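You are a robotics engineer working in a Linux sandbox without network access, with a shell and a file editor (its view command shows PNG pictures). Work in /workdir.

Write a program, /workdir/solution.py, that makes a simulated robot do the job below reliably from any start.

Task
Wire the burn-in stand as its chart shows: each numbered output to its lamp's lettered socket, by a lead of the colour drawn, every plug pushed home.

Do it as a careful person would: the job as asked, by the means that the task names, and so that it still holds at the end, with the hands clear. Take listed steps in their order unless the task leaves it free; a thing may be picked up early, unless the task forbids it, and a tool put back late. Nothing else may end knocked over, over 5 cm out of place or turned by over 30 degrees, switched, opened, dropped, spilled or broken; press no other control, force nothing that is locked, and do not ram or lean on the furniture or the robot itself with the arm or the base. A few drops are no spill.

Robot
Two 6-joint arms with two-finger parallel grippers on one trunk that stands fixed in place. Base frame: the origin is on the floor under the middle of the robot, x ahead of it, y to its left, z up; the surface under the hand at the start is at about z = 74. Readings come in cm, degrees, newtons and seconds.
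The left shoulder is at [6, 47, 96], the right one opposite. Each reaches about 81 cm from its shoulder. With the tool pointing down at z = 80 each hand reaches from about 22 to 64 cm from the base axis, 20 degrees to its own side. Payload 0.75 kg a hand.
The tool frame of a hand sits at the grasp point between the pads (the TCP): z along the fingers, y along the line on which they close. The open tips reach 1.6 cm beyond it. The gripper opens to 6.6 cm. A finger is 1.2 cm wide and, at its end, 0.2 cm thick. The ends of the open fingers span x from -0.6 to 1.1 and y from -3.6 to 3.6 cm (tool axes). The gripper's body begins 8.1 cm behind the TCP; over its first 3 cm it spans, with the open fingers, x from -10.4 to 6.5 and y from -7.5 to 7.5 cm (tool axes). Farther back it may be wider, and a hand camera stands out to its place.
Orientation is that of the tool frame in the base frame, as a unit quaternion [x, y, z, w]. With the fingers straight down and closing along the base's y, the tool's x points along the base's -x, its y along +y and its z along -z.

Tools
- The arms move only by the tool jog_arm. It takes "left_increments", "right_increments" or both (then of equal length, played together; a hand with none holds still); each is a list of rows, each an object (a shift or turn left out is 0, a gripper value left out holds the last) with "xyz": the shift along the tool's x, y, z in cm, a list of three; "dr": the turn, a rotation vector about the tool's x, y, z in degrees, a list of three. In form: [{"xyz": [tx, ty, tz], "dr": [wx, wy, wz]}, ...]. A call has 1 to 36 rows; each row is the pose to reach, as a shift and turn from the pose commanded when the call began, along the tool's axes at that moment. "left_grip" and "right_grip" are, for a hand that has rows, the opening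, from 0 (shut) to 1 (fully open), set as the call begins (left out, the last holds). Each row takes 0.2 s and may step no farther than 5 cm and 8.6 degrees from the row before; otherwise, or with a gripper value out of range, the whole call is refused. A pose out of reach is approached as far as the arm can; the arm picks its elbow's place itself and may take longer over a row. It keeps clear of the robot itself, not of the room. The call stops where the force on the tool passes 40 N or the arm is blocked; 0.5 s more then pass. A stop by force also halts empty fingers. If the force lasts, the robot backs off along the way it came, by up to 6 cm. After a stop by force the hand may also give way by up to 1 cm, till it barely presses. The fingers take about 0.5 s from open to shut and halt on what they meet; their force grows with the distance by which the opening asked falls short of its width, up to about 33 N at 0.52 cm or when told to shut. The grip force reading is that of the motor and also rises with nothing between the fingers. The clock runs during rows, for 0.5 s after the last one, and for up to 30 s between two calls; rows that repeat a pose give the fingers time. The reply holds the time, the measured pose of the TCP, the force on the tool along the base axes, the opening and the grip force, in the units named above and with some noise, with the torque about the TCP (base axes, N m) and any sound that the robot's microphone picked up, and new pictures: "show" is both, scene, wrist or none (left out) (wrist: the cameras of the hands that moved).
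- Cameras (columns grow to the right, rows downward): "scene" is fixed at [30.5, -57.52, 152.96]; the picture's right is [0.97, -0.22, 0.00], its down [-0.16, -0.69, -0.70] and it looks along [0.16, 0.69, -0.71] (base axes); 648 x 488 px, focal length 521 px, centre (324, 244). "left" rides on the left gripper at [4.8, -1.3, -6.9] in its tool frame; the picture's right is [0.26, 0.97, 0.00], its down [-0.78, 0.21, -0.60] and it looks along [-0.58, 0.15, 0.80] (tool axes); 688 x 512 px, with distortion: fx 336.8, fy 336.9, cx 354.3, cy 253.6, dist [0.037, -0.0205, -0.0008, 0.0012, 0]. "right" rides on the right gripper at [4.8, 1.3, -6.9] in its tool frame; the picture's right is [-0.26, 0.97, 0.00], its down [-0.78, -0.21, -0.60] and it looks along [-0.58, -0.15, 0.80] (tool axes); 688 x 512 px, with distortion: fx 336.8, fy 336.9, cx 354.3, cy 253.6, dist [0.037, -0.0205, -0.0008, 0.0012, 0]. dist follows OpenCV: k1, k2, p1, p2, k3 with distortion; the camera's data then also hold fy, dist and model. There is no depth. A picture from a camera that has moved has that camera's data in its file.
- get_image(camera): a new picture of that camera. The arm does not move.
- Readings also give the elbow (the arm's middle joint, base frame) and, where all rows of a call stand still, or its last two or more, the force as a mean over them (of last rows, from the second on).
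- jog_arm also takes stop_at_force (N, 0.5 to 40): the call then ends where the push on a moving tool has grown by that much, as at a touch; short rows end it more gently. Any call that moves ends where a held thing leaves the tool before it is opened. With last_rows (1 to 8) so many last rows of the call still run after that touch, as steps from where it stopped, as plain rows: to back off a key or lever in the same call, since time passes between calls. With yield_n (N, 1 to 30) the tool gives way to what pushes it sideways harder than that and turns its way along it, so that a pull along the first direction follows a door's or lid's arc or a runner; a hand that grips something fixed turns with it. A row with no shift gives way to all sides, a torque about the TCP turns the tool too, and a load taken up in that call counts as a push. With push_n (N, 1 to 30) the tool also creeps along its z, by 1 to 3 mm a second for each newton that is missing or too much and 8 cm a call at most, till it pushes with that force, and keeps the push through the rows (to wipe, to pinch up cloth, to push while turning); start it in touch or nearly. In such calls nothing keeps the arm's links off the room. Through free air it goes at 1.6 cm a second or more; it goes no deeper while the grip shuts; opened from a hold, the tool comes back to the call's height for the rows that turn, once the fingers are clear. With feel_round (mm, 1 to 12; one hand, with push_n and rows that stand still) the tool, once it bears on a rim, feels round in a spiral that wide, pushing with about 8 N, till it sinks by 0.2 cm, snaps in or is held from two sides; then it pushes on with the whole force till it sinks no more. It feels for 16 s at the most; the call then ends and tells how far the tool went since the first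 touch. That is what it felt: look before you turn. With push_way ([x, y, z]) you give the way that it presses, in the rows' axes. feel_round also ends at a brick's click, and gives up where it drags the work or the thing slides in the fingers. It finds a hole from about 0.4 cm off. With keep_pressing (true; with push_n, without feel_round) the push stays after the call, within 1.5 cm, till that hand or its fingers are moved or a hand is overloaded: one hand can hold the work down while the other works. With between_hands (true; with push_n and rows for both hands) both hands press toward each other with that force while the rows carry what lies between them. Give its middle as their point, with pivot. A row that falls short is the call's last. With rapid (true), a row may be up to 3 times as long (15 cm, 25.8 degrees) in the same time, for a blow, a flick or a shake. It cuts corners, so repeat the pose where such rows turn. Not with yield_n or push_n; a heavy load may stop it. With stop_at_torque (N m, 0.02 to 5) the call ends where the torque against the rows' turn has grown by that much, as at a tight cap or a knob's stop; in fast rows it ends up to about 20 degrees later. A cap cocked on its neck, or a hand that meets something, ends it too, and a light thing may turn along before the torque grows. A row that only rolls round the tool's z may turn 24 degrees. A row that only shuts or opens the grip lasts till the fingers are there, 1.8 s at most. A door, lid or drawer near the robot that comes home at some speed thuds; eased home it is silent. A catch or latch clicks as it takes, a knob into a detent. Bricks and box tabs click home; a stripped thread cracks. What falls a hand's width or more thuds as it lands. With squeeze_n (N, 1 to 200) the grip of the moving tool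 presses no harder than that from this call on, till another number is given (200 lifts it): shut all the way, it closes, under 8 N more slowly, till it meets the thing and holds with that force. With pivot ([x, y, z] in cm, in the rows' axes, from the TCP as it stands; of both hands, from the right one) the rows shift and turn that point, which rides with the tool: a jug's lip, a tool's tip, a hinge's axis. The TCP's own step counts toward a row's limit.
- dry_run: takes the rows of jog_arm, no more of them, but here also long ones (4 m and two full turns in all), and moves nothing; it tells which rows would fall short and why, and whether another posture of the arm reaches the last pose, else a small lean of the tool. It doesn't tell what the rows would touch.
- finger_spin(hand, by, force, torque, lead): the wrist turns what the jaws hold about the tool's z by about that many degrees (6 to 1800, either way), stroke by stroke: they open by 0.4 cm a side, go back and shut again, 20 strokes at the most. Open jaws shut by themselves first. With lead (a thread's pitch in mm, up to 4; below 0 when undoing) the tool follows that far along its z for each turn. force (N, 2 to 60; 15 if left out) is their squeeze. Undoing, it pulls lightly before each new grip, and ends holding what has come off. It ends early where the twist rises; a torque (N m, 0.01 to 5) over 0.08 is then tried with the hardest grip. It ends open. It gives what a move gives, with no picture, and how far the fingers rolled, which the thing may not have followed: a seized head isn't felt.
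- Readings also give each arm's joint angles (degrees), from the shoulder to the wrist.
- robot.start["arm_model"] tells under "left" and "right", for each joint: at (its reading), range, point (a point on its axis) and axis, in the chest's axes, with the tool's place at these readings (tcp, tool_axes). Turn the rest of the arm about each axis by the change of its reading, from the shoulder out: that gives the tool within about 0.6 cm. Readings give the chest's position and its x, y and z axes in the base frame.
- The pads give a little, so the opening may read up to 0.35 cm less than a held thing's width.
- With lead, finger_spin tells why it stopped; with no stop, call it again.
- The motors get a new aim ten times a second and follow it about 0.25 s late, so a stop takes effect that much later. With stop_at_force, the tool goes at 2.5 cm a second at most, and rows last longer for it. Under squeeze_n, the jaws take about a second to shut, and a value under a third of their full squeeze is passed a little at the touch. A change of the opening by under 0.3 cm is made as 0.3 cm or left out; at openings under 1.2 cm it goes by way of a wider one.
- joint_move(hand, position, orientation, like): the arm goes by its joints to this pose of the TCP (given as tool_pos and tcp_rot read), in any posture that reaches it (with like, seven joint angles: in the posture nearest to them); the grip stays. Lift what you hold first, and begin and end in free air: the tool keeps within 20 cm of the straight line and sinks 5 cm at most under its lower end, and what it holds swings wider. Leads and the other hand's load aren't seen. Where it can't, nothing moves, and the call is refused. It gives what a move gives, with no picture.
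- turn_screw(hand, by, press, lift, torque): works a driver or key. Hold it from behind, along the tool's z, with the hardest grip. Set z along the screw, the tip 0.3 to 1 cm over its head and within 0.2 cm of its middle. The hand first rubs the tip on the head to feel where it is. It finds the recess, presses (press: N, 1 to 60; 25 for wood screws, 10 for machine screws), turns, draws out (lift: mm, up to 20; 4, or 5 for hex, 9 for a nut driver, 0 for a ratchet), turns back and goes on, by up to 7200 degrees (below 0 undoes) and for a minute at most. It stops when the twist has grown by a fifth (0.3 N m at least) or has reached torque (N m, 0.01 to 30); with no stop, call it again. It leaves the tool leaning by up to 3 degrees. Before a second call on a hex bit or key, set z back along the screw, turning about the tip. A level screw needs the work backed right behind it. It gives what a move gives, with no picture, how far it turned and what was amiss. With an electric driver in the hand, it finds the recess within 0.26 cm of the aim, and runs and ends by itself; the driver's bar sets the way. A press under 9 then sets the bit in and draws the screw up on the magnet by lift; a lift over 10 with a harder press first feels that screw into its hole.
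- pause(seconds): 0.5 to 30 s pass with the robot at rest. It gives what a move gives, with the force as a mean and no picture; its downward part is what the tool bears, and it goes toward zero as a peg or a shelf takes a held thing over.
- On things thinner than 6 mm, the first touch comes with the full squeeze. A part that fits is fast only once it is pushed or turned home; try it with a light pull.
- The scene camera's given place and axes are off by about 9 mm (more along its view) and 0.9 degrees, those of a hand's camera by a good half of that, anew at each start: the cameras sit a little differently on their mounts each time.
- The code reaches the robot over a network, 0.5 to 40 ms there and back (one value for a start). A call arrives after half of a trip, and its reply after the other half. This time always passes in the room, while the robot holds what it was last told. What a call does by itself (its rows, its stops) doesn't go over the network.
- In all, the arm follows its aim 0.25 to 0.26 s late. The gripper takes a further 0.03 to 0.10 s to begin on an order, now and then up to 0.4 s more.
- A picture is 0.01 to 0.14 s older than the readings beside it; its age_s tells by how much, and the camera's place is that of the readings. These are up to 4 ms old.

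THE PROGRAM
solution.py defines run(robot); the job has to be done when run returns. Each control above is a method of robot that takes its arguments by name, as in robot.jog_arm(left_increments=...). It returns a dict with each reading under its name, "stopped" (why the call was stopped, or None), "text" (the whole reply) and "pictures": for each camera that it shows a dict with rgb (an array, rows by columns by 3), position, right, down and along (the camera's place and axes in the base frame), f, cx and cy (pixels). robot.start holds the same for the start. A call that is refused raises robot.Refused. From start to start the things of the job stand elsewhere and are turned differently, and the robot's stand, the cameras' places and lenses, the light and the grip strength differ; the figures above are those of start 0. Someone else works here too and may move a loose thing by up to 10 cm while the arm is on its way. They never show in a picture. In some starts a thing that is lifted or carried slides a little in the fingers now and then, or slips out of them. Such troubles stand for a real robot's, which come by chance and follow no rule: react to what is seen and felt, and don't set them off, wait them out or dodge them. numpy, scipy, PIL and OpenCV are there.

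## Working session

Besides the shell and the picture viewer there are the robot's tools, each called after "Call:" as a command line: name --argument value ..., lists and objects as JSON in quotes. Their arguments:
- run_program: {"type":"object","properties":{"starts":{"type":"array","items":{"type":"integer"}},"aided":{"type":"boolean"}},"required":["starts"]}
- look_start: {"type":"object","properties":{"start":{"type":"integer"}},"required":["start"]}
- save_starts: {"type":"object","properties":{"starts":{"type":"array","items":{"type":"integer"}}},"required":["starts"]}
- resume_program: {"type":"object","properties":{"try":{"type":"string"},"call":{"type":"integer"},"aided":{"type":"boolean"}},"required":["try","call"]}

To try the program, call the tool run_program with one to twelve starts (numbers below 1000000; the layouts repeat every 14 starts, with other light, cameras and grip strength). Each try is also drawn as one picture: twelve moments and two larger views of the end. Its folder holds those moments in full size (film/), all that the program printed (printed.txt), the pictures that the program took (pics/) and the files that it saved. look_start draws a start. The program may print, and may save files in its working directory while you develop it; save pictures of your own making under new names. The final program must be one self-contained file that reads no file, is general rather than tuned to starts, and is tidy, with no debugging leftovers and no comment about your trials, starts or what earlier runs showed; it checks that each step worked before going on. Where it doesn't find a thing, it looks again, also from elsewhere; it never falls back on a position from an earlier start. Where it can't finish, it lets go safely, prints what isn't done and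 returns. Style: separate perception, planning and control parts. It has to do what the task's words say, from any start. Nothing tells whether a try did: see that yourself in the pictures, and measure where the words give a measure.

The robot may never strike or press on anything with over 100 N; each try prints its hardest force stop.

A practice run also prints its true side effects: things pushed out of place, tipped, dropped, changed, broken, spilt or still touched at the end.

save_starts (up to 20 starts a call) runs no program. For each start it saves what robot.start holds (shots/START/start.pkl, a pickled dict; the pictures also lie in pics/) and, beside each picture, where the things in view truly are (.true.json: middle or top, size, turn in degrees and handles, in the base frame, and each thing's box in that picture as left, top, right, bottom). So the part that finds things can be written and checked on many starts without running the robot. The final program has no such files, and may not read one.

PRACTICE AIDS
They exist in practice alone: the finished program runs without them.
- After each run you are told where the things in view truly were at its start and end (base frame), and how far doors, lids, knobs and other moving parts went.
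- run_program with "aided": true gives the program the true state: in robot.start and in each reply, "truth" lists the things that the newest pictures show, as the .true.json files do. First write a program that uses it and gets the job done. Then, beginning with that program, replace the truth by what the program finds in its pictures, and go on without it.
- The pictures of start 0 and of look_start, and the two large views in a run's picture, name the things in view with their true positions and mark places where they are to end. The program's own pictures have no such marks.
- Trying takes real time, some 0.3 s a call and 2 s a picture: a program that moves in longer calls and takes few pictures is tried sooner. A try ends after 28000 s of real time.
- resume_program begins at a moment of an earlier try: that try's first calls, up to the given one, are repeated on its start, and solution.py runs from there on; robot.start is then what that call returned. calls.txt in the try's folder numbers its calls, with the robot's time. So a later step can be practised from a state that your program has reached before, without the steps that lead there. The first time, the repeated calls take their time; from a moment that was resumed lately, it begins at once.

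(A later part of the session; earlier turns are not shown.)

```bash
cd /workdir; sed -n 1,420p src/f_job.py
```

```text
# ---------------------------------------------------------------- the job

# Poses of the left hand for pictures of the sockets (x, y, z, heading, lean); the right hand's are mirrored.
CALIBRATION_POSES = ((34, 14, 96, 0, 30), (38, 26, 92, 15, 25), (42, 34, 84, 0, 25), (40, 22, 82, -25, 25), (40, 18, 86, 10, 40),
                     (40, 8, 88, -20, 35), (46, 14, 88, 0, 35), (38, 10, 94, 10, 10), (34, 14, 100, 0, 55))
CALIBRATION_SHIFTS = ((0, 0, 0), (-3, 6, 3), (-2, -5, 5))
# For each round of pictures of the table: how far to either side, and the hand's two poses in turn (way before the stand, heading, lean).
SURVEY_ROUNDS = ((43, ((18, 12, -32), (14, 0, 0))), (47, ((15, -30, -5), (18, 25, -25))))
PUSHES = (2, 7, 13, 19, 25, 31, 37)
# A plug that has backed out of its socket by this much is pushed home again.
BACKED_OUT = 0.14
# The fingers are asked for this opening on a cord, so that they hold it lightly.
CORD_PINCH = 0.22
MOST_MOVES = 60


class Job:
    def __init__(self, robot):
        self.robot = robot  # dev
        self.calibration = Calibration()
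        self.arms = {side: Arm(robot, side, self.calibration) for side in SIDES}
        self.parked = set()
        self.chart = None
        self.history = History()
        self.plugs = []
        # For each socket that has taken a plug: its line of the chart, and how far the plug seemed to stand out at first.
        self.snapped, self.seated_gaps = {}, {}
        self.proven_lines = set()

    @property
    def stand(self):
        return self.calibration.stand

    def park(self, side):
        if side not in self.parked:
            arm = self.arms[side]
            arm.swing(arm.posture(pose(hand_rotation(0, 0), [28, 38 * SIDES[side], 104])), opening=FULL_OPENING)
            self.parked.add(side)

    def use(self, side):
        """The arm of that side, with the other one out of its way."""
        for other in SIDES.keys() - {side}:
            self.park(other)
        self.parked.discard(side)
        return self.arms[side]

    def look_from(self, side, tool):
        """A list with the picture from that pose, or an empty one if the hand doesn't get there."""
        posture = self.arms[side].posture(tool)
        if posture is not None:
            with suppress(Setback):
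                arm = self.use(side)
                arm.swing(posture, opening=FULL_OPENING, show="wrist")
                return [arm.view()]
        note("NO LOOK", side, tool[:3, 3], posture)  # dev
        return []

    def calibrate(self):
        """Finds the stand, the arms' offsets and the chart, with more pictures from other places if need be."""
        views = []
        for shift in CALIBRATION_SHIFTS:
            for (side, sign), (x, y, z, heading, lean) in itertools.product(SIDES.items(), CALIBRATION_POSES):
                views += self.look_from(side, pose(hand_rotation(sign * heading, lean), np.add([x, y, z], shift) * [1, sign, 1]))
            if self.calibration.fit(views):
                self.chart = read_chart(views, self.stand)
                note("calibrated", self.calibration.place, round(self.calibration.fit_rms, 2), [self.calibration.seen[c] for c in range(8)], "".join("%d%d%d " % l for l in self.chart or ()))  # dev
                keep("cal", (self.calibration.place, self.calibration.errors))  # dev
            if self.chart is not None:
                break

    def survey(self, reach, poses):
        """Pictures from above, all along the stand."""
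        places = list(enumerate(self.stand[1, 3] + np.linspace(-reach, reach, 14)))
        views = []
        for side in sorted(SIDES, key=lambda side: side in self.parked):
            own = [(n, y) for n, y in places if (y > 0) == (side == "left")]
            for n, y in sorted(own, key=lambda place: abs(place[1])):
                before, heading, lean = poses[n % 2]
                position = [self.stand[0, 3] - before, y, self.calibration.table + 21]
                views += self.look_from(side, pose(hand_rotation(SIDES[side] * heading, lean), position))
        return views

    def seated_plugs(self, gaps):
        """The plugs that have snapped in and that the pictures still show in their sockets."""
        seated = [Plug(line[2], seated_pose(self.stand, socket), socket=socket, line=line)
                  for socket, line in self.snapped.items() if gaps[socket] < 0.6]
        self.proven_lines &= {plug.line for plug in seated if partner_of(plug, seated)}
        for plug in seated:
            first_gap = self.seated_gaps.setdefault(plug.socket, gaps[plug.socket])
            plug.proud = gaps[plug.socket] > first_gap + BACKED_OUT and self.history.pushes[plug.socket] < 3
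            plug.proven = plug.line in self.proven_lines
        return seated

    def read_table(self, views, gaps):
        """Finds all plugs and cords; True if they add up to the chart's leads, beyond doubt and with none miswired."""
        table, (x, y), seated = self.calibration.table, self.stand[:2, 3], self.seated_plugs(gaps)
        counts = [2 * sum(line[2] == colour for line in self.chart) for colour in range(len(COLOURS))]
        box = [x - 35, y - 56, table], [x + 6, y + 56]
        found = find_plugs(views, *box, seated)
        if len(seated) + sum(plug.quality > FAINT for plug in found) < sum(counts):
            found = find_more_plugs(views, *box, seated, found)
        self.plugs = seated + [plug for plug in found if plug.quality > FAINT]
        pair_plugs(views, self.plugs, table, counts)
        self.plugs += hidden_plugs(views, self.plugs, [plug for plug in found if plug.quality <= FAINT], table, counts)
        mark_covered(views, self.plugs)
        keep("survey", (len(self.robot.log), len(views), [(p.colour, p.frame, p.quality, p.socket, p.cord, p.doubt) for p in self.plugs]))  # dev
        note("survey", len(self.robot.log), len(views), "seated", len(seated), "of", len(self.snapped), "loose", "".join(f" {COLOURS[p.colour][0]}{p.centre[1]:.0f}{'T' * p.trapped}{'c' * p.covered}{'V' * int(p.quality == 0)}{'?%.0f' % p.doubt if p.doubt > SURE else ''}" for p in sorted(self.plugs[len(seated):], key=lambda p: -p.centre[1])), [(p.socket, round(min(p.doubt, 999)), "P" * p.proven) for p in seated if p.doubt > SURE], [("proud", p.socket, round(gaps[p.socket] - self.seated_gaps[p.socket], 2)) for p in seated if p.proud], "t", self.robot.log[-1][2]["time"])  # dev
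        return (len(seated) == len(self.snapped) and len(self.plugs) == sum(counts)
                and all(plug.proven or (plug.doubt < 2 * SURE and not is_miswired(plug, seated)) for plug in self.plugs))

    def check_wiring(self):
        """Notes the lines whose cords surely run as the chart shows. The newest plug in a wrong socket counts as loose."""
        self.proven_lines |= {plug.line for plug in self.plugs if plug.doubt < SURE and plug.mate is partner_of(plug, self.plugs)}
        for plug in reversed(self.plugs):
            if is_miswired(plug, self.plugs):
                note("MISWIRED", plug.socket, plug.mate.socket)  # dev
                del self.snapped[plug.socket]
                plug.socket, plug.line, plug.proud = None, None, False
                break

    def see(self):
        """Looks at the table, and again from elsewhere if that leaves doubt."""
        views = self.survey(*SURVEY_ROUNDS[0])
        gaps = {socket: standing_out(views, line[2], seated_pose(self.stand, socket)) for socket, line in self.snapped.items()}
        if not self.read_table(views, gaps):
            self.read_table(views + self.survey(*SURVEY_ROUNDS[1]), gaps)
        self.check_wiring()

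    def descend(self, arm, grasp, leeway):
        """Lowers the open fingers in small steps, so that they don't bear down on anything."""
        for above in (0.9, 0.5, 0.2, 0):
            arm.move(lifted(grasp, above), pace=0.45, free=above > 0.4)
            height, touching = arm.tool[2, 3] - grasp[2, 3], arm.force[2] > 4
            note(" down", above, difference(grasp, arm.tool), arm.force)  # dev
            if height > (leeway if touching else leeway + above + 0.35):
                raise Setback("something is in the way of the fingers")
            if touching:
                break

    def grip(self, transfer, frame):
        """Grips the plug with this frame; returns its pose in the tool frame."""
        arm = transfer.arm
        self.descend(arm, transfer.approach(frame)[-1], 0.12)
        held = inverse(arm.tool) @ frame
        held[1, 3] = 0
        arm.stay(4, opening=0)
        note(" shut", arm.opening)  # dev
        if abs(arm.opening - GRIPPED_WIDTH) > 0.1 and abs(arm.opening - EDGEWISE_WIDTH) > 0.04:
            raise Setback("the fingers did not close on the plug alone")
        return held

    def pick(self, transfer, colour):
        """Looks closely at a plug on the way down to it, and grips it."""
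        arm, frame, views = transfer.arm, transfer.frame, []
        for stage in (1, 2):
            arm.move(transfer.approach(frame)[stage], pace=2.0 / stage, show="wrist")
            views.append(arm.view())
            seen, match = look_closely(views, colour, frame, self.calibration.table)
            note(" approach", stage, difference(seen, transfer.frame), round(match, 2), 0, "z", round(seen[2, 3] - self.calibration.table, 2))  # dev
            if match < 0.6:
                raise Setback("the plug is no longer where it was")
            frame = levelled(seen) @ inverse(levelled(frame)) @ frame
        return self.grip(transfer, frame)

    def see_held(self, arm, colour, held):
        """The pose of the gripped plug in the tool frame, as the newest picture shows it."""
        if arm.opening < GRIPPED_WIDTH - 0.2:
            raise Setback("the plug has left the fingers")
        edgewise = arm.opening > EDGEWISE_WIDTH - 0.2
        seen, match, _ = fit_body([arm.view()], colour, arm.tool @ held, [0.3, 0.1, 0.3, 1, 10, 1], edgewise)
        hold = inverse(seen) @ arm.tool
        note(" held", difference(inverse(held) @ inverse(hold), np.eye(4)), round(match, 2), 0, arm.opening, "tips", apply(hold, FINGER_CORNERS)[:, ::2].ravel(), "gap", round(finger_gap(hold), 2))  # dev
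        if match < 0.65 or not is_secure(hold):
            raise Setback("the plug has slid in the fingers")
        return inverse(hold)

    def carry(self, transfer, held, **options):
        """Takes what is gripped along its way, but not against a snagged cord."""
        arm = transfer.arm
        places = transfer.carry(arm.tool @ held)
        if socket_at(self.stand, arm.tool @ held):
            arm.move(places.pop(0) @ inverse(held), pace=0.5, free=False)
        arm.move(*[place @ inverse(held) for place in places], pace=1.5, stop_at_force=12, free=False, **options)

    def line_up(self, transfer, colour, held):
        """Brings the pin before the socket, moving forward only so that the joints' play stays taken up."""
        arm, socket = transfer.arm, transfer.socket
        stand = shifted(self.stand, socket_shift(arm.view(), self.stand, socket)) @ pose(position=self.history.aim(socket))
        aim = socket_shift(arm.view(), self.stand, socket) if socket_shift(arm.view(), self.stand, socket).any() else None  # dev

        def before(gap):
            return seated_pose(stand, socket, gap, transfer.roll) @ inverse(held)

        def miss():
            return np.linalg.norm(pin_miss(stand, socket, arm.tool @ held)[1:])

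        for leeway, nudges in ((0.16, 0), (0.2, 0), (0.25, 4)):
            arm.move(before(2.3), pace=0.6, show="wrist")
            held = self.see_held(arm, colour, held)
            if finger_gap(inverse(held)) < 0.15 - 0.1 * min(self.history.refusals[socket], 3) or hand_clearance(stand, before(0)) < 0.6:
                raise Setback("the plug can't be pushed home as it is held")
            for gap in (1.8, 1.35):
                arm.move(before(gap), pace=0.3)
            note(" near", pin_miss(stand, socket, arm.tool @ held), arm.lead, aim)  # dev
            for _ in range(nudges):
                if miss() > leeway:
                    arm.nudge(before(1.35))
                    note(" nudged", pin_miss(stand, socket, arm.tool @ held), arm.lead, arm.force)  # dev
            if miss() < leeway:
                return stand, held
            if miss() > 1.3:
                break
            arm.move(before(STAND_OFF), pace=0.8)
        raise Setback("something holds the plug off its socket")

    def push_home(self, transfer, stand, held):
        """Slides the pin in and pushes ever harder; True once the plug has snapped in."""
        arm, socket, lead = transfer.arm, transfer.socket, transfer.arm.lead
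        gap, snapped = -pin_miss(stand, socket, arm.tool @ held)[0], False
        with suppress(Setback):
            for force in PUSHES:
                goal = seated_pose(stand, socket, max(0.0, gap - (0.6 if force < 5 else 0.25)), transfer.roll)
                arm.press(goal @ inverse(held), force * stand[:3, 0], lead)
                miss = pin_miss(stand, socket, arm.tool @ held)
                note(" push", force, miss, arm.force, arm.heard, "call", len(self.robot.log) - 1)  # dev
                gap, snapped = -miss[0], "snap" in arm.heard
                if snapped:
                    arm.press(seated_pose(stand, socket, -0.15, transfer.roll) @ inverse(held), force * stand[:3, 0], lead, rows=2)
                    note(" push on", pin_miss(stand, socket, arm.tool @ held), arm.force, arm.heard)  # dev
                if snapped or (gap > 0.8 and force > 10) or (gap > 0.5 and np.linalg.norm(miss[1:]) > 0.4 + 0.02 * force):
                    break
        snapped = snapped or "snap" in arm.heard
        with suppress(Setback):
            arm.relax()
        return snapped

    def insert(self, transfer, colour, held):
        """Lines the gripped plug up and pushes it home; backs off and tries again if it doesn't snap in."""
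        arm, socket = transfer.arm, transfer.socket
        for _ in range(4):
            stand, held = self.line_up(transfer, colour, self.see_held(arm, colour, held))
            if self.push_home(transfer, stand, held):
                return
            self.history.misses[socket] += int(pin_miss(stand, socket, arm.tool @ held)[0] < -0.75)
            note(" misses", self.history.misses[socket], pin_miss(stand, socket, arm.tool @ held))  # dev
            arm.move(seated_pose(stand, socket, STAND_OFF, transfer.roll) @ inverse(held), pace=0.6, free=False, show="wrist")
        raise Setback("the plug would not go in")

    def lay_down(self, transfer, plug, held, near):
        """Puts a gripped plug on a clear place of the table near a point."""
        arm = transfer.arm
        frame = arm.tool @ held
        balls = obstacles([other for other in self.plugs if other not in (plug, plug.mate)])
        for _, place in resting_places(balls, self.stand, plug, near, [])[:40]:
            way = Transfer(self.stand, frame, arm, transfer.grip, inverse(held), [place], 0)
            if route_cost(arm, self.stand, [lying @ inverse(held) for lying in way.carry(frame)])[0] < np.inf:
                self.carry(way, held)
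                break

    def take_plug(self, transfer, plug):
        """Takes a plug to its socket or resting place; if that fails on the way, lays it down."""
        self.history.failed_grips.append((plug.centre, transfer.grip))
        held, refuge = self.pick(transfer, plug.colour), plug.centre
        try:
            self.carry(transfer, held, show="none" if transfer.socket is None else "wrist")
            self.history.failed_grips.pop()
            if transfer.socket is not None:
                refuge = transfer.way[-1][:3, 3]
                self.insert(transfer, plug.colour, held)
        except Setback:
            note(" failed:", __import__("sys").exception())  # dev
            self.history.refusals[transfer.socket] += 1
            if transfer.arm.opening > GRIPPED_WIDTH - 0.2:
                self.lay_down(transfer, plug, held, refuge)
            raise

    def push_again(self, push, plug):
        """Grips a plug that is in its socket already and pushes it home."""
        self.history.pushes[push.socket] += 1
        self.history.failed_grips.append((plug.centre, push.grip))
        push.arm.move(*push.approach(push.frame)[1:3], pace=1.5)
        self.grip(push, push.frame)
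        self.push_home(push, self.stand, inverse(push.arm.tool) @ push.frame)
        self.history.failed_grips.pop()

    def take_cord(self, tow):
        """Drags a lead over the table by its cord."""
        arm = tow.arm
        self.history.tried_spots.append(tow.frame[:3, 3])
        _, near, over, grasp = tow.approach(tow.frame)
        arm.move(near, over, pace=1.5)
        self.descend(arm, grasp, 0.4)
        arm.stay(4, opening=CORD_PINCH)
        note(" cord", arm.opening, arm.reply[arm.side + "_grip_force"])  # dev
        if not CORD_PINCH + 0.05 < arm.opening < 2 * CORD_RADIUS + 0.1:
            raise Setback("the fingers did not close on the cord alone")
        self.carry(tow, inverse(grasp) @ tow.frame)

    def withdraw(self, arm, opening):
        """Lets go and rises: first along the fingers, then up and away from the stand, or else straight up."""
        with suppress(Setback):
            arm.stay(2, opening=opening)
        tool = arm.tool
        clear = shifted(lifted(tool, 2), -tool[:3, 2])
        height = max(3, self.calibration.table + 16 - tool[2, 3])
        for back in (min(-1, self.stand[0, 3] - 8 - tool[0, 3]), 0):
            with suppress(Setback):
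                return arm.move(clear, shifted(tool, [back, 0, height]))

    def plan(self):
        """The best move, with its line of the chart and its plug; None if there is none."""
        best = None
        options = [(cost + self.history.delays[line], line, plug, socket) for cost, line, plug, socket in choices(self.stand, self.chart, self.plugs)]
        for cost, line, plug, socket in sorted(options, key=lambda option: option[0]):
            if best is not None and best[0] < cost + 0.3:
                break
            move = plan_move(self.arms.values(), self.stand, self.plugs, line, plug, socket, self.history)
            note(" option", line, plug.centre, round(plug.heading), socket, "cost", round(cost, 1), move and (type(move).__name__, move.socket, round(move.cost, 1)))  # dev
            if move is not None and (best is None or cost + move.cost < best[0]):
                best = cost + move.cost, move, line, plug
        return best and best[1:]

    def make(self, move, line, plug):
        """Makes a move and leaves the hand empty and raised, whatever happens."""
        note("MOVE", line, COLOURS[plug.colour][0], plug.centre, round(plug.heading), "->", move.socket or (type(move).__name__, move.frame[:3, 3], move.way[-1][:3, 3], round(heading_of(move.way[-1][:3, 0]))), move.arm.side, "hold", rotvec(move.hold @ pose(hand_rotation(0, 0))).round(), "roll", move.roll, "grip", GRIPS.index(move.grip) if move.grip in GRIPS else "cord", "cost", round(move.cost, 1), "land", move.landing, "down", (move.way[0][:2, 3] - move.way[-1][:2, 3]).round(), "call", len(self.robot.log))  # dev
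        arm = self.use(move.arm.side)
        arm.in_step = False
        self.history.detours[line] += move.socket is None
        arm.swing(move.posture, opening=move.grip.opening)
        try:
            if isinstance(move, Tow):
                self.take_cord(move)
            elif isinstance(move, Push):
                self.push_again(move, plug)
            else:
                self.take_plug(move, plug)
        finally:
            self.withdraw(arm, move.grip.opening)
        if move.socket is None:
            self.history.tried_spots.append(move.way[-1][:3, 3])
            self.history.delays[line] += 1
        else:
            for record in (self.snapped, self.seated_gaps):
                record.pop(move.socket, None)
            self.snapped[move.socket] = line
            self.history.tried_spots.clear()

    def open_lines(self):
        """The lines of the chart that the newest pictures do not show wired, with both plugs home."""
        home = {plug.socket for plug in self.plugs if not plug.proud}
        return [line for line in self.chart if not home.issuperset(line_sockets(line))]

    def wire(self):
        """Looks, plans and moves in turn, till all lines are wired or nothing more can be done."""
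        self.see()
        idle = 0
        for _ in range(MOST_MOVES):
            if not self.open_lines() or idle > 2:
                break
            planned = self.plan()
            idle = idle + 1 if planned is None else 0
            if planned is not None:
                try:
                    self.make(*planned)
                except Setback:
                    note("SETBACK", __import__("sys").exception(), len(self.robot.log))  # dev
                    self.history.delays[planned[1]] += 3
            self.see()
            self.robot.save()  # dev

    def work(self):
        self.calibrate()
        if self.chart is None:
            print("Not done: the stand and its chart could not be made out, so nothing is wired.")
        else:
            self.wire()
            for output, lamp, colour in self.open_lines():
                print(f"Not done: the {COLOURS[colour]} lead from output {output + 1} to socket {'ABCDEFGH'[lamp]}.")
        for side in SIDES:
            with suppress(Setback):
                self.park(side)


def run(robot):
    robot = Rec(robot)  # dev
    try:  # dev
        Job(robot).work()
    finally:  # dev
        robot.save()  # dev
```

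```bash
cd /workdir; cat src/c_leads.py
```

```text
# ---------------------------------------------------------------- perception: plugs and cords

# A cord that is traced at a lower cost than this is beyond doubt.
SURE = 12.0
STRIDE = 0.75
# What looks less like a plug than this is only taken for one where a lead is missing.
FAINT = 0.55


def ramp(value, low, high):
    return np.clip((value - low) / (high - low), 0, 1).astype(np.float32)


def colour_maps(rgb):
    """Four maps from 0 to 1: red, yellow, black, and clear (not hidden by a gripper)."""
    red, green, blue = np.moveaxis(cv2.GaussianBlur(rgb.astype(np.float32), (0, 0), 0.6), 2, 0)
    total = red + green + blue + 10
    redness, yellowness = (red - green) / total, (green - blue) / total
    warm = ramp(redness + yellowness, 0.16, 0.34)
    glared = ramp(redness + yellowness, 0.09, 0.15) * (warm < 1) * cv2.morphologyEx(warm, cv2.MORPH_CLOSE, np.ones((51, 51), np.uint8))
    warm = np.maximum(warm, cv2.morphologyEx(glared, cv2.MORPH_OPEN, np.ones((5, 5), np.uint8)))
    yellow = ramp(yellowness - 0.45 * redness, 0.03, 0.09)
    black = ramp(cv2.GaussianBlur(redness, (0, 0), 1.0), -0.10, -0.05) * (1 - warm) * ramp(total, 260, 190)
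    hidden = cv2.morphologyEx((black > 0.5).astype(np.uint8), cv2.MORPH_OPEN, np.ones((9, 9), np.uint8))
    clear = np.maximum(1 - cv2.dilate(hidden, np.ones((3, 3), np.uint8)), warm > 0.9)
    return np.dstack([warm * (1 - yellow), warm * yellow, black, clear]).astype(np.float32)


def evidence(views, points):
    """How well the pictures bear out red, yellow and black at points in space, and how many pictures see each."""
    flat = np.reshape(points, (-1, 3))
    grid = np.resize(flat, (-(-len(flat) // 1000), 1000, 3))
    hits, seen = np.zeros((2, len(flat), 3))
    for view in views:
        values = view.sample(view.maps, grid).reshape(-1, 4)[:len(flat)]
        hits += values[:, :3]
        seen[:, :2] += values[:, 3:] * (1 - 0.7 * values[:, 1::-1])
        seen[:, 2] += np.maximum(values[:, 2], values[:, 3])
    share = np.clip((hits + 0.05) / (seen + 0.15), 0, 1)
    return share.reshape(np.shape(points)), seen[:, :2].max(1).reshape(np.shape(points)[:-1])


class Plug:
    """A plug as it was seen; the cord runs from it to its mate.

    A seated plug has a socket and a line of the chart. It is proud if it has backed out a little,
    and proven if its cord has once been traced beyond doubt to the line's other socket.
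    """

    def __init__(self, colour, frame, quality=1.0, socket=None, line=None):
        self.colour, self.frame, self.quality, self.socket, self.line = colour, frame, quality, socket, line
        self.mate, self.cord, self.doubt = None, None, np.inf
        self.covered, self.trapped, self.proud, self.proven = 0, False, False, False

    @property
    def centre(self):
        return self.frame[:3, 3]

    @property
    def heading(self):
        return heading_of(self.frame[:3, 0])

    @property
    def tail(self):
        return apply(self.frame, [BOOT_END, 0, 0])


def cone(near, far):
    """Rim points of a cone along a plug's axis, between two pairs of x and radius."""
    angles = np.radians(np.arange(0, 360, 30))
    return np.array([(x, radius * np.cos(a), radius * np.sin(a)) for x, radius in (near, far) for a in angles])


BODY_CORE = np.array(list(itertools.product((-1, 1), repeat=3))) * (BODY_HALF - BODY_BEVEL)
BODY_CORNERS = np.sign(BODY_CORE) * BODY_HALF
BOOT = cone((-BODY_HALF[0], 0.45), (BOOT_END, 0.31))
CORD_START = cone((BOOT_END, 0.33), (BOOT_END - 1.5, 0.6))


def outline_distance(view, frame, shape, pixels):
    """Signed distance of pixels from the outline of a convex shape, in cm at the shape."""
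    outline = view.project(apply(frame, shape))
    if np.isnan(outline).any():
        return np.full(len(pixels), 9.0)
    outline = outline[cv2.convexHull(outline.astype(np.float32), returnPoints=False).ravel()]
    edges = np.roll(outline, -1, 0) - outline
    ways = unit(edges)
    normals = ways[:, ::-1] * [1, -1]
    beyond = pixels @ normals.T - (outline * normals).sum(1)
    along = pixels @ ways.T - (outline * ways).sum(1)
    past = along - np.clip(along, 0, (edges * ways).sum(1))
    distance = np.where(beyond.max(1) > 0, np.sqrt((beyond ** 2 + past ** 2).min(1)), beyond.max(1))
    return distance * apply(inverse(view.pose), frame[:3, 3])[2] / view.matrix[0, 0]


def body_distance(view, frame, pixels):
    """Signed distance of pixels from the part of a plug's body that its boot leaves in sight."""
    distance = outline_distance(view, frame, BODY_CORE, pixels) - BODY_BEVEL
    if apply(inverse(frame), view.pose[:3, 3])[0] < -BODY_HALF[0]:
        distance = np.maximum(distance, -outline_distance(view, frame, BOOT, pixels))
    return distance


def body_samples(view, colour, frame, band):
    """Pixels on and around a plug's body, with their colour values and weights."""
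    centre, depth = view.project(frame[:3, 3]), apply(inverse(view.pose), frame[:3, 3])[2]
    if np.isnan(centre).any() or depth < 4:
        return None
    scale = view.matrix[0, 0] / depth
    reach, stride = int((2.0 + band) * scale), max(1, int(0.07 * scale))
    pixels = np.mgrid[-reach:reach + 1:stride, -reach:reach + 1:stride].reshape(2, -1).T + centre.astype(int)
    pixels = pixels[((pixels >= 0) & (pixels < view.rgb.shape[1::-1])).all(1)]
    pixels = pixels[outline_distance(view, frame, BODY_CORE, pixels) < band]
    values = view.maps[pixels[:, 1], pixels[:, 0]]
    weights = values[:, 3] * (1 - 0.8 * values[:, 2])
    if weights.sum() < 30:
        return None
    weights[outline_distance(view, frame, BOOT, pixels) < 0.15] = 1
    weights *= (1 - values[:, 1 - colour]) * (outline_distance(view, frame, CORD_START, pixels) > 0)
    return view, pixels.astype(float), values[:, colour], weights * stride / scale


def fit_body(views, colour, frame, spread, edgewise=False):
    """Fits a plug's body to its outlines. spread: how far it may shift and turn, along and about the frame's axes.

    Returns the pose, how well the outlines match (0 to 1) and the area that was compared.
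    """
    spread, step, roll = np.asarray(spread, float), np.zeros(6), pose(turn([45 * edgewise, 0, 0]))
    match = area = 0.0

    def placed(values):
        return frame @ pose(turn(values[3:] * spread[3:]), values[:3] * spread[:3]) @ roll

    for band in (0.8, 0.3):
        samples = [s for s in (body_samples(view, colour, placed(step), band) for view in views) if s is not None]
        if not samples:
            return frame, 0.0, 0.0
        seen, weights = (np.concatenate([s[n] for s in samples]) for n in (2, 3))

        def drawn(values):
            distance = np.concatenate([body_distance(s[0], placed(values), s[1]) for s in samples])
            return 0.5 - 0.5 * np.tanh(distance / (0.2 * band))

        def residuals(values):
            return np.r_[(drawn(values) - seen) * weights / 0.04, values]

        step = least_squares(residuals, step, xtol=1e-3, ftol=1e-3, max_nfev=15).x
        model = drawn(step)
        area = model @ weights ** 2
        match = np.minimum(model, seen) @ weights ** 2 / max(np.maximum(model, seen) @ weights ** 2, 1e-6)
    return placed(step) @ inverse(roll), match, area


def blanked(views, plugs):
    """Copies of the pictures in which the bodies of these plugs count as out of sight."""
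    copies = [copy(view) for view in views]
    for view, original in zip(copies, views):
        outlines = [view.project(apply(plug.frame, BODY_CORNERS)) for plug in plugs]
        view.maps = original.maps.copy()
        for outline in outlines:
            if not np.isnan(outline).any():
                cv2.fillConvexPoly(view.maps, cv2.convexHull(np.round(outline).astype(np.int32)), (0, 0, 0, 0))
    return copies


def neighbours(plug, plugs):
    """The other plugs of its colour that lie close to a plug."""
    return [other for other in plugs if other is not plug and other.colour == plug.colour and other.quality > FAINT
            and np.linalg.norm(other.centre - plug.centre) < 3.0]


def look_closely(views, colour, frame, table):
    """Where a plug is that was last seen with this frame, lying flat or on an edge, and how well that matches."""
    fits = [fit_body(views, colour, frame, [0.5, 0.5, 0.2, 3, 4, 6], edgewise) for edgewise in (False, True)]
    if len(views) > 1 and all(np.linalg.norm((fit[0] - frame)[:3, 3]) > 0.35 for fit in fits):
        fits = [fit_body(views[-1:], colour, frame, [0.5, 0.5, 0.02, 3, 4, 6])]
    seen, match, _ = max(fits, key=lambda fit: fit[1] - 0.002 * np.linalg.norm(difference(fit[0], frame)[3:]))
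    sight = seen[:3, 3] - views[-1].pose[:3, 3]
    return shifted(seen, sight / sight[2] * max(0, table + BODY_HALF[2] - 0.1 - seen[2, 3])), match


def plug_likeness(views, colour, frames):
    """How much the pictures look like a plug at each pose: a body with a black boot and then a cord behind it."""
    body = [(x, y, 0) for x in (-1, -0.5, 0, 0.5, 1) for y in (-0.4, 0, 0.4)]
    flanks = [(x, y, 0) for x in (-0.8, 0, 0.8) for y in (-1.15, 1.15)]
    ends = [(x, y, 0) for x in (-1.9, 1.9) for y in (-0.45, 0, 0.45)]
    cord = [(x, y, z) for x in (-2.7, -3.2) for y in (-0.25, 0, 0.25) for z in (-0.2, 0.2)]
    axis = [(x, 0, 0) for x in (-1.9, -1.6, 1.6, 1.9)]
    points = np.einsum("nij,mj->nmi", frames[:, :3, :3], body + flanks + ends + cord + axis) + frames[:, None, :3, 3]
    share = evidence(views, points)[0]
    body, flanks, ends, cord = np.split(share[:, :-4, colour], np.cumsum([len(body), len(flanks), len(ends)]), axis=1)
    boot, pin = share[:, -4:, 2].reshape(-1, 2, 2).mean(2).T
    return (body.mean(1) - 0.3 * flanks.mean(1) - 0.4 * ends.mean(1) - 0.3 * (1 - cord.reshape(-1, 2, 6).max(2).mean(1))
            - 0.25 * (1 - boot) - 0.3 * np.maximum(0, pin - boot))


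def find_plugs(views, low, high, known, least_likeness=0.45):
    """The plugs in a box of space whose floor is the table, besides the known ones; the clearest first."""
    levels = low[2] + np.array([0.7, 1.4, 2.2, 3.0, 3.8, 4.7, 5.6, 6.5, 7.6, 8.8])
    grid = np.stack(np.meshgrid(np.arange(low[0], high[0], 0.33), np.arange(low[1], high[1], 0.33), levels, indexing="ij"), -1)
    share, seen = evidence(views, grid)
    handicap = 0.01 * (grid[..., 2] - low[2]) + 0.3 * (seen < 1.5) * (grid[..., 2] > low[2] + 2)
    tries = np.array([pose(plug_rotation(heading), [x, y, 0]) for heading in range(0, 360, 15)
                      for x in (-0.7, -0.35, 0, 0.35, 0.7) for y in (-0.7, -0.35, 0, 0.35, 0.7)])
    found = []
    for colour in range(len(COLOURS)):
        solid = ndimage.uniform_filter(share[..., colour], (3, 3, 1)) + 0.3 * ndimage.uniform_filter(share[..., colour], (7, 7, 1))
        solid -= handicap
        peaks = (solid > 0.88) & (solid == ndimage.maximum_filter(solid, (5, 5, 3)))
        for spot in grid[peaks][np.argsort(-solid[peaks])][:60]:
            if any(np.linalg.norm(spot - plug.centre) < 1.2 and plug.quality > 0.7 for plug in found + known):
                continue
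            frames = pose(position=spot) @ tries
            likeness = plug_likeness(views, colour, frames)
            if likeness.max() < least_likeness:
                continue
            aloft = spot[2] > low[2] + 1.6
            frame, match, area = fit_body(views, colour, frames[likeness.argmax()], [0.6, 0.6, 0.4, 5, 30 if aloft else 8, 15])
            quality = np.clip(plug_likeness(views, colour, frame[None])[0], match - 0.28, match)
            if quality > 0.35 and area > 1.5:
                found.append(Plug(colour, frame, quality))
    plugs = list(known)
    for plug in sorted(found, key=lambda p: -p.quality):
        apart = all(np.linalg.norm(plug.centre - other.centre) > 1.2 for other in plugs)
        if apart and own_sightings(views, plug, plugs) >= (2 if plug.centre[2] > low[2] + 2 else 1):
            plugs.append(plug)
    return plugs[len(known):]


def find_more_plugs(views, low, high, known, found):
    """Searches again without the plugs that are clear, as one may lie against another; gives these and the new ones."""
    clear = [plug for plug in found if plug.quality > FAINT]
    plugs = clear + find_plugs(blanked(views, known + clear), low, high, known + clear, 0.3)
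    for plug in plugs:
        if neighbours(plug, plugs):
            plug.frame = fit_body(blanked(views, neighbours(plug, plugs)), plug.colour, plug.frame, [0.4, 0.4, 0.3, 5, 8, 12])[0]
    return plugs


def own_sightings(views, plug, others):
    """In how many pictures a plug shows where none of the others does."""
    count = 0
    for view in views:
        pixel = view.project(plug.centre[None])
        if view.sample(view.maps, plug.centre[None, None])[0, 0, plug.colour] > 0.5:
            count += all(outline_distance(view, other.frame, BODY_CORE, pixel)[0] > 0 for other in others)
    return count


def doubles_back(paths):
    """Which of the paths end by running back along their own track."""
    steps = unit(np.diff(paths, axis=1))
    near = np.linalg.norm((paths[:, 1:] - paths[:, -1:]) * [1, 1, 0.4], axis=2) < 0.55
    return (near & ((steps * steps[:, -1:]).sum(2) < -0.8)).any(1)


def trace_cord(views, plug, ends, table):
    """Follows a plug's cord by a beam search. Gives the cost and the way to each of the ends, and of the best stub of each length."""
    beam = 250
    turns = np.radians([(a, b) for a in (-58, -38, -24, -11, 0, 11, 24, 38, 58) for b in (-28, -12, 0, 12, 28)]
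                       + [(a, b) for a in (-30, 0, 30) for b in (-52, 52)])
    bend_cost = (turns ** 2).sum(1) * 1.5
    paths = np.array([[apply(plug.frame, [BOOT_END, y, z])] for y in (-0.2, 0, 0.2) for z in (-0.3, 0, 0.3)])
    ways, costs = np.tile(-plug.frame[:3, 0], (len(paths), 1)), np.zeros(len(paths))
    best, stubs = [(np.inf, None)] * len(ends), []
    for count in range(1, int((CORD_LENGTH + 3) / STRIDE)):
        across = unit(np.cross([0.01, 0, 1], ways))
        new_ways = unit(ways[:, None] + np.tan(turns[:, :1]) * across[:, None] + np.tan(turns[:, 1:]) * np.cross(ways, across)[:, None])
        spots = paths[:, None, -1] + STRIDE * new_ways
        height = spots[..., 2] - table
        new_costs = (costs[:, None] + bend_cost - np.log(0.1 + 0.9 * evidence(views, spots)[0][..., plug.colour])
                     + 0.01 * height + 5 * ((height < -0.1) | (height > 10.5))).ravel()
        spots, new_ways = spots.reshape(-1, 3), new_ways.reshape(-1, 3)
        order = np.argsort(new_costs)[:beam * 12]
        cells = np.round(np.column_stack([spots[order] / [0.35, 0.35, 0.5], new_ways[order] * 2.5])).astype(np.int64)
        kept = order[np.sort(np.unique(cells @ 1021 ** np.arange(6), return_index=True)[1])[:beam]]
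        paths = np.concatenate([paths[kept // len(turns)], spots[kept, None]], 1)
        ways, costs = new_ways[kept], new_costs[kept] + 1.5 * doubles_back(paths)
        if count * STRIDE < CORD_LENGTH:
            stubs.append((costs.min(), paths[costs.argmin()]))
        for n, end in enumerate(ends):
            gap = end.tail - paths[:, -1]
            along = gap @ end.frame[:3, 0]
            aside = np.linalg.norm(gap - along[:, None] * end.frame[:3, 0], axis=1)
            total = (costs + (aside / 0.45) ** 2 + 4 * (1 - ways @ end.frame[:3, 0]) + 99 * ((along < 0) | (along > 2 * STRIDE))
                     + ((count * STRIDE + along - CORD_LENGTH) / 0.8) ** 2)
            if total.min() < best[n][0]:
                best[n] = total.min(), np.vstack([paths[total.argmin()], end.tail])
    return best, stubs


def bridged(stubs, other_stubs):
    """The cost and the way of a cord that is traced from both ends, with a stretch out of sight between them."""
    best = np.inf, None
    for (cost, first), (other_cost, second) in itertools.product(stubs, other_stubs):
        rest = CORD_LENGTH - STRIDE * (len(first) + len(second) - 2)
        total = cost + other_cost + 2 * SURE + 1.5 * rest
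        if total < best[0] and np.linalg.norm(first[-1] - second[-1]) < rest:
            best = total, np.vstack([first, np.linspace(first[-1], second[-1], int(rest / STRIDE) + 1)[1:-1], second[::-1]])
    return best


def pairings(items):
    """All ways to pair up some of the items."""
    if len(items) < 2:
        yield []
        return
    yield from pairings(items[1:])
    for n in range(1, len(items)):
        for rest in pairings(items[1:n] + items[n + 1:]):
            yield [(items[0], items[n])] + rest


def may_pair(plug, other):
    return plug is not other and (plug.line == other.line or not (plug.proven or other.proven))


def pair_plugs(views, plugs, table, counts):
    """Gives each plug the mate and the cord that best explain the pictures. counts: the plugs there are of each colour."""
    for colour, count in enumerate(counts):
        group = [plug for plug in plugs if plug.colour == colour][:count + 2]
        links, stubs = {pair: (np.inf, None) for pair in itertools.permutations(group, 2)}, {}
        for plug in group:
            ends = [end for end in group if may_pair(plug, end)]
            if all(links[end, plug][0] > 10 for end in ends):
                traces, stubs[plug] = trace_cord(views, plug, ends, table)
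                links.update(zip([(plug, end) for end in ends], traces))
        for a, b in itertools.combinations(stubs, 2):
            if may_pair(a, b):
                links[a, b] = min(links[a, b], bridged(stubs[a], stubs[b]), key=lambda link: link[0])
        worth = 70 if len(group) == count else 45
        gains = {(a, b): worth - min(links[a, b][0], links[b, a][0]) for a, b in links}
        gains.update({(a, b): max(gains[a, b] + 15, 1) for a, b in links if partner_of(a, group) is b and gains[a, b] > -np.inf})
        for a, b in max(pairings(group), key=lambda pairs: sum(sorted(gains[pair] for pair in pairs)[-count // 2:])):
            if links[b, a][0] < links[a, b][0]:
                a, b = b, a
            join(views, a, b, *links[a, b])


def join(views, plug, mate, doubt, cord):
    cord = centred_cord(views, plug.colour, cord)
    plug.mate, plug.cord, plug.doubt = mate, cord, doubt
    mate.mate, mate.cord, mate.doubt = plug, cord[::-1], doubt


def hidden_plugs(views, plugs, faint, table, counts):
    """Where leads are missing, presumes a plug at the far end of a cord that has no mate, or of a faint plug's cord."""
    added = []
    for colour, count in enumerate(counts):
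        group = [plug for plug in plugs if plug.colour == colour]
        single = [plug for plug in group if plug.mate is None and partner_of(plug, plugs) is None]
        missing = max(0, count - len(group) + len(single)) // 2
        for plug in (single + [plug for plug in faint if plug.colour == colour])[:missing]:
            doubt, cord = trace_cord(views, plug, [], table)[1][-1]
            rotation = plug_rotation(heading_of(cord[-1] - cord[-3]))
            mate = Plug(colour, pose(rotation, cord[-1] - BOOT_END * rotation[:, 0]), quality=0.0)
            join(views, plug, mate, doubt + 2 * SURE, cord)
            added += [mate] if plug in single else [plug, mate]
    return added


def centred_cord(views, colour, cord):
    """A traced cord, with each point moved to the middle of what the pictures show there."""
    ways = unit(np.gradient(cord, axis=0))
    across = unit(np.cross([0.01, 0, 1], ways))
    steps = np.mgrid[-0.4:0.41:0.1, -0.7:0.71:0.1].reshape(2, -1).T
    offsets = steps[:, :1] * across[:, None] + steps[:, 1:] * np.cross(ways, across)[:, None]
    weights = evidence(views, cord[:, None] + offsets)[0][..., colour] ** 8 + 1e-9
    centres = cord + (weights[..., None] * offsets).sum(1) / weights.sum(1, keepdims=True)
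    return ndimage.gaussian_filter1d(centres, 0.8, axis=0, mode="nearest")


def lead_line(plug):
    """Points along a whole lead, from this plug's pin to its mate's."""
    return np.vstack([apply(plug.frame, [[PIN_TIP, 0, 0], [0, 0, 0]]), plug.cord, apply(plug.mate.frame, [[0, 0, 0], [PIN_TIP, 0, 0]])])


def winding(plug):
    """How far a lead turns to the left on its way from its other pin to this plug's."""
    points = lead_line(plug)[::-1]
    steps = np.diff(np.vstack([points[:2], points[3:-3:2], points[-2:]]), axis=0)
    return wrap(np.diff(heading_of(steps.T))).sum()


def times_covered(views, plug, other):
    """At how many places the other plug's lead lies over this plug's half of its own."""
    first, second = lead_line(plug)[:len(plug.cord) // 2 + 3], lead_line(other)
    a, b = np.diff(first, axis=0)[:, None], np.diff(second, axis=0)[None]
    gap = second[None, :-1] - first[:-1, None]

    def cross(u, v):
        return u[..., 0] * v[..., 1] - u[..., 1] * v[..., 0]

    shares = np.array([cross(gap, b), cross(gap, a)]) / (cross(a, b) + 1e-9)
    count = 0
    for i, j in np.argwhere(((shares >= 0) & (shares < 1)).all(0)):
        rise = second[max(j - 3, 0):j + 5, 2].mean() - first[max(i - 3, 0):i + 5, 2].mean()
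        if plug.colour != other.colour and abs(rise) < 1.2:
            spot = first[i] + shares[0, i, j] * a[i, 0] + [0, 0, rise / 2]
            share = evidence(views, spot + np.outer([-0.2, 0, 0.2], [0, 0, 1]))[0].mean(0)
            rise = share[other.colour] - share[plug.colour]
        count += rise > 0.1
    return count


def mark_covered(views, plugs):
    """Notes for each loose plug how many loose leads lie over it, and whether it lies within the loop of a wired one that does."""
    leads = [plug for n, plug in enumerate(plugs) if plug.mate in plugs[n:]]
    for plug in plugs:
        for lead in leads if plug.socket is None and plug.mate is not None else ():
            if lead not in (plug, plug.mate) and times_covered(views, plug, lead):
                if lead.socket is None or lead.mate.socket is None:
                    plug.covered += 1
                elif cv2.pointPolygonTest(lead_line(lead)[:, :2].astype(np.float32), plug.centre[:2].tolist(), False) > 0:
                    plug.trapped = True


def standing_out(views, colour, home):
    """How far a plug seems to stand out from this pose in its socket: 0 if it is hidden, inf if it isn't there."""
    frame, match, area = fit_body(views, colour, home, [0.5, 0.15, 0.15, 20, 3, 3])
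    if area < 2:
        return 0.0
    return -(inverse(home) @ frame)[0, 3] if match > 0.5 else np.inf


def partner_of(plug, plugs):
    """The other seated plug of a seated plug's line of the chart, or None."""
    return next((other for other in plugs if other.line is not None and other.line == plug.line and other is not plug), None)


def is_miswired(plug, plugs):
    """Whether the cord of a seated plug surely leads elsewhere than the chart allows."""
    partner = partner_of(plug, plugs)
    astray = plug.socket is not None and plug.doubt < SURE - 3 and plug.mate is not partner
    return astray and (partner is not None or plug.mate.socket is not None)


def read_chart(views, stand):
    """The chart's lines as (output, lamp, colour), or None if they can't all be made out."""
    heights = np.linspace(CHART_HEIGHTS[0], CHART_HEIGHTS[-1], 30)
    places = ((COLUMNS - 1) / 2 - np.arange(COLUMNS)) * CHART_PITCH
    lines = np.zeros((COLUMNS, COLUMNS, len(heights), 3))
    share = np.interp(heights, CHART_HEIGHTS, (0, 0, 1, 1))
    lines[..., 1], lines[..., 2] = places[:, None, None] * (1 - share) + places[None, :, None] * share, heights
    best = None
    for shift in itertools.product((-1, -0.5, 0, 0.5, 1), (-0.6, -0.3, 0, 0.3, 0.6), (-0.6, 0, 0.6)):
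        chart = stand @ pose(turn([0, CHART_TILT, 0]), CHART_ORIGIN + shift)
        share, seen = evidence(views, apply(chart, lines))
        scores = (share[..., :2] * np.minimum(seen, 1)[..., None]).mean(2)
        outputs, lamps = linear_sum_assignment(-scores.max(2))
        drawn = scores[outputs, lamps]
        if best is None or drawn.max(1).sum() > best[0].max(1).sum():
            best = drawn, outputs, lamps
    drawn, outputs, lamps = best
    if drawn.max(1).min() < 0.6:
        return None
    return [(int(output), int(lamp), int(colour)) for output, lamp, colour in zip(outputs, lamps, drawn.argmax(1))]


def socket_shift(view, stand, socket):
    """How far, along the stand's face, a picture shows a socket from where it is expected; zero if it is hidden."""
    dots = view.dots
    if len(dots) == 0:
        return np.zeros(3)
    mouth, rays = apply(stand, socket_point(*socket)), view.rays(dots[:, :2])
    depths = (mouth - view.pose[:3, 3]) @ stand[:3, 0] / (rays @ stand[:3, 0])
    shifts = view.pose[:3, 3] + depths[:, None] * rays - mouth
    bores = 2 * dots[:, 2] * depths / view.matrix[0, 0]
    misses = np.linalg.norm(shifts, axis=1) + 9 * (np.abs(bores / SOCKET_BORE - 1) > 0.3)
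    return shifts[misses.argmin()] if misses.min() < 0.7 else np.zeros(3)
```

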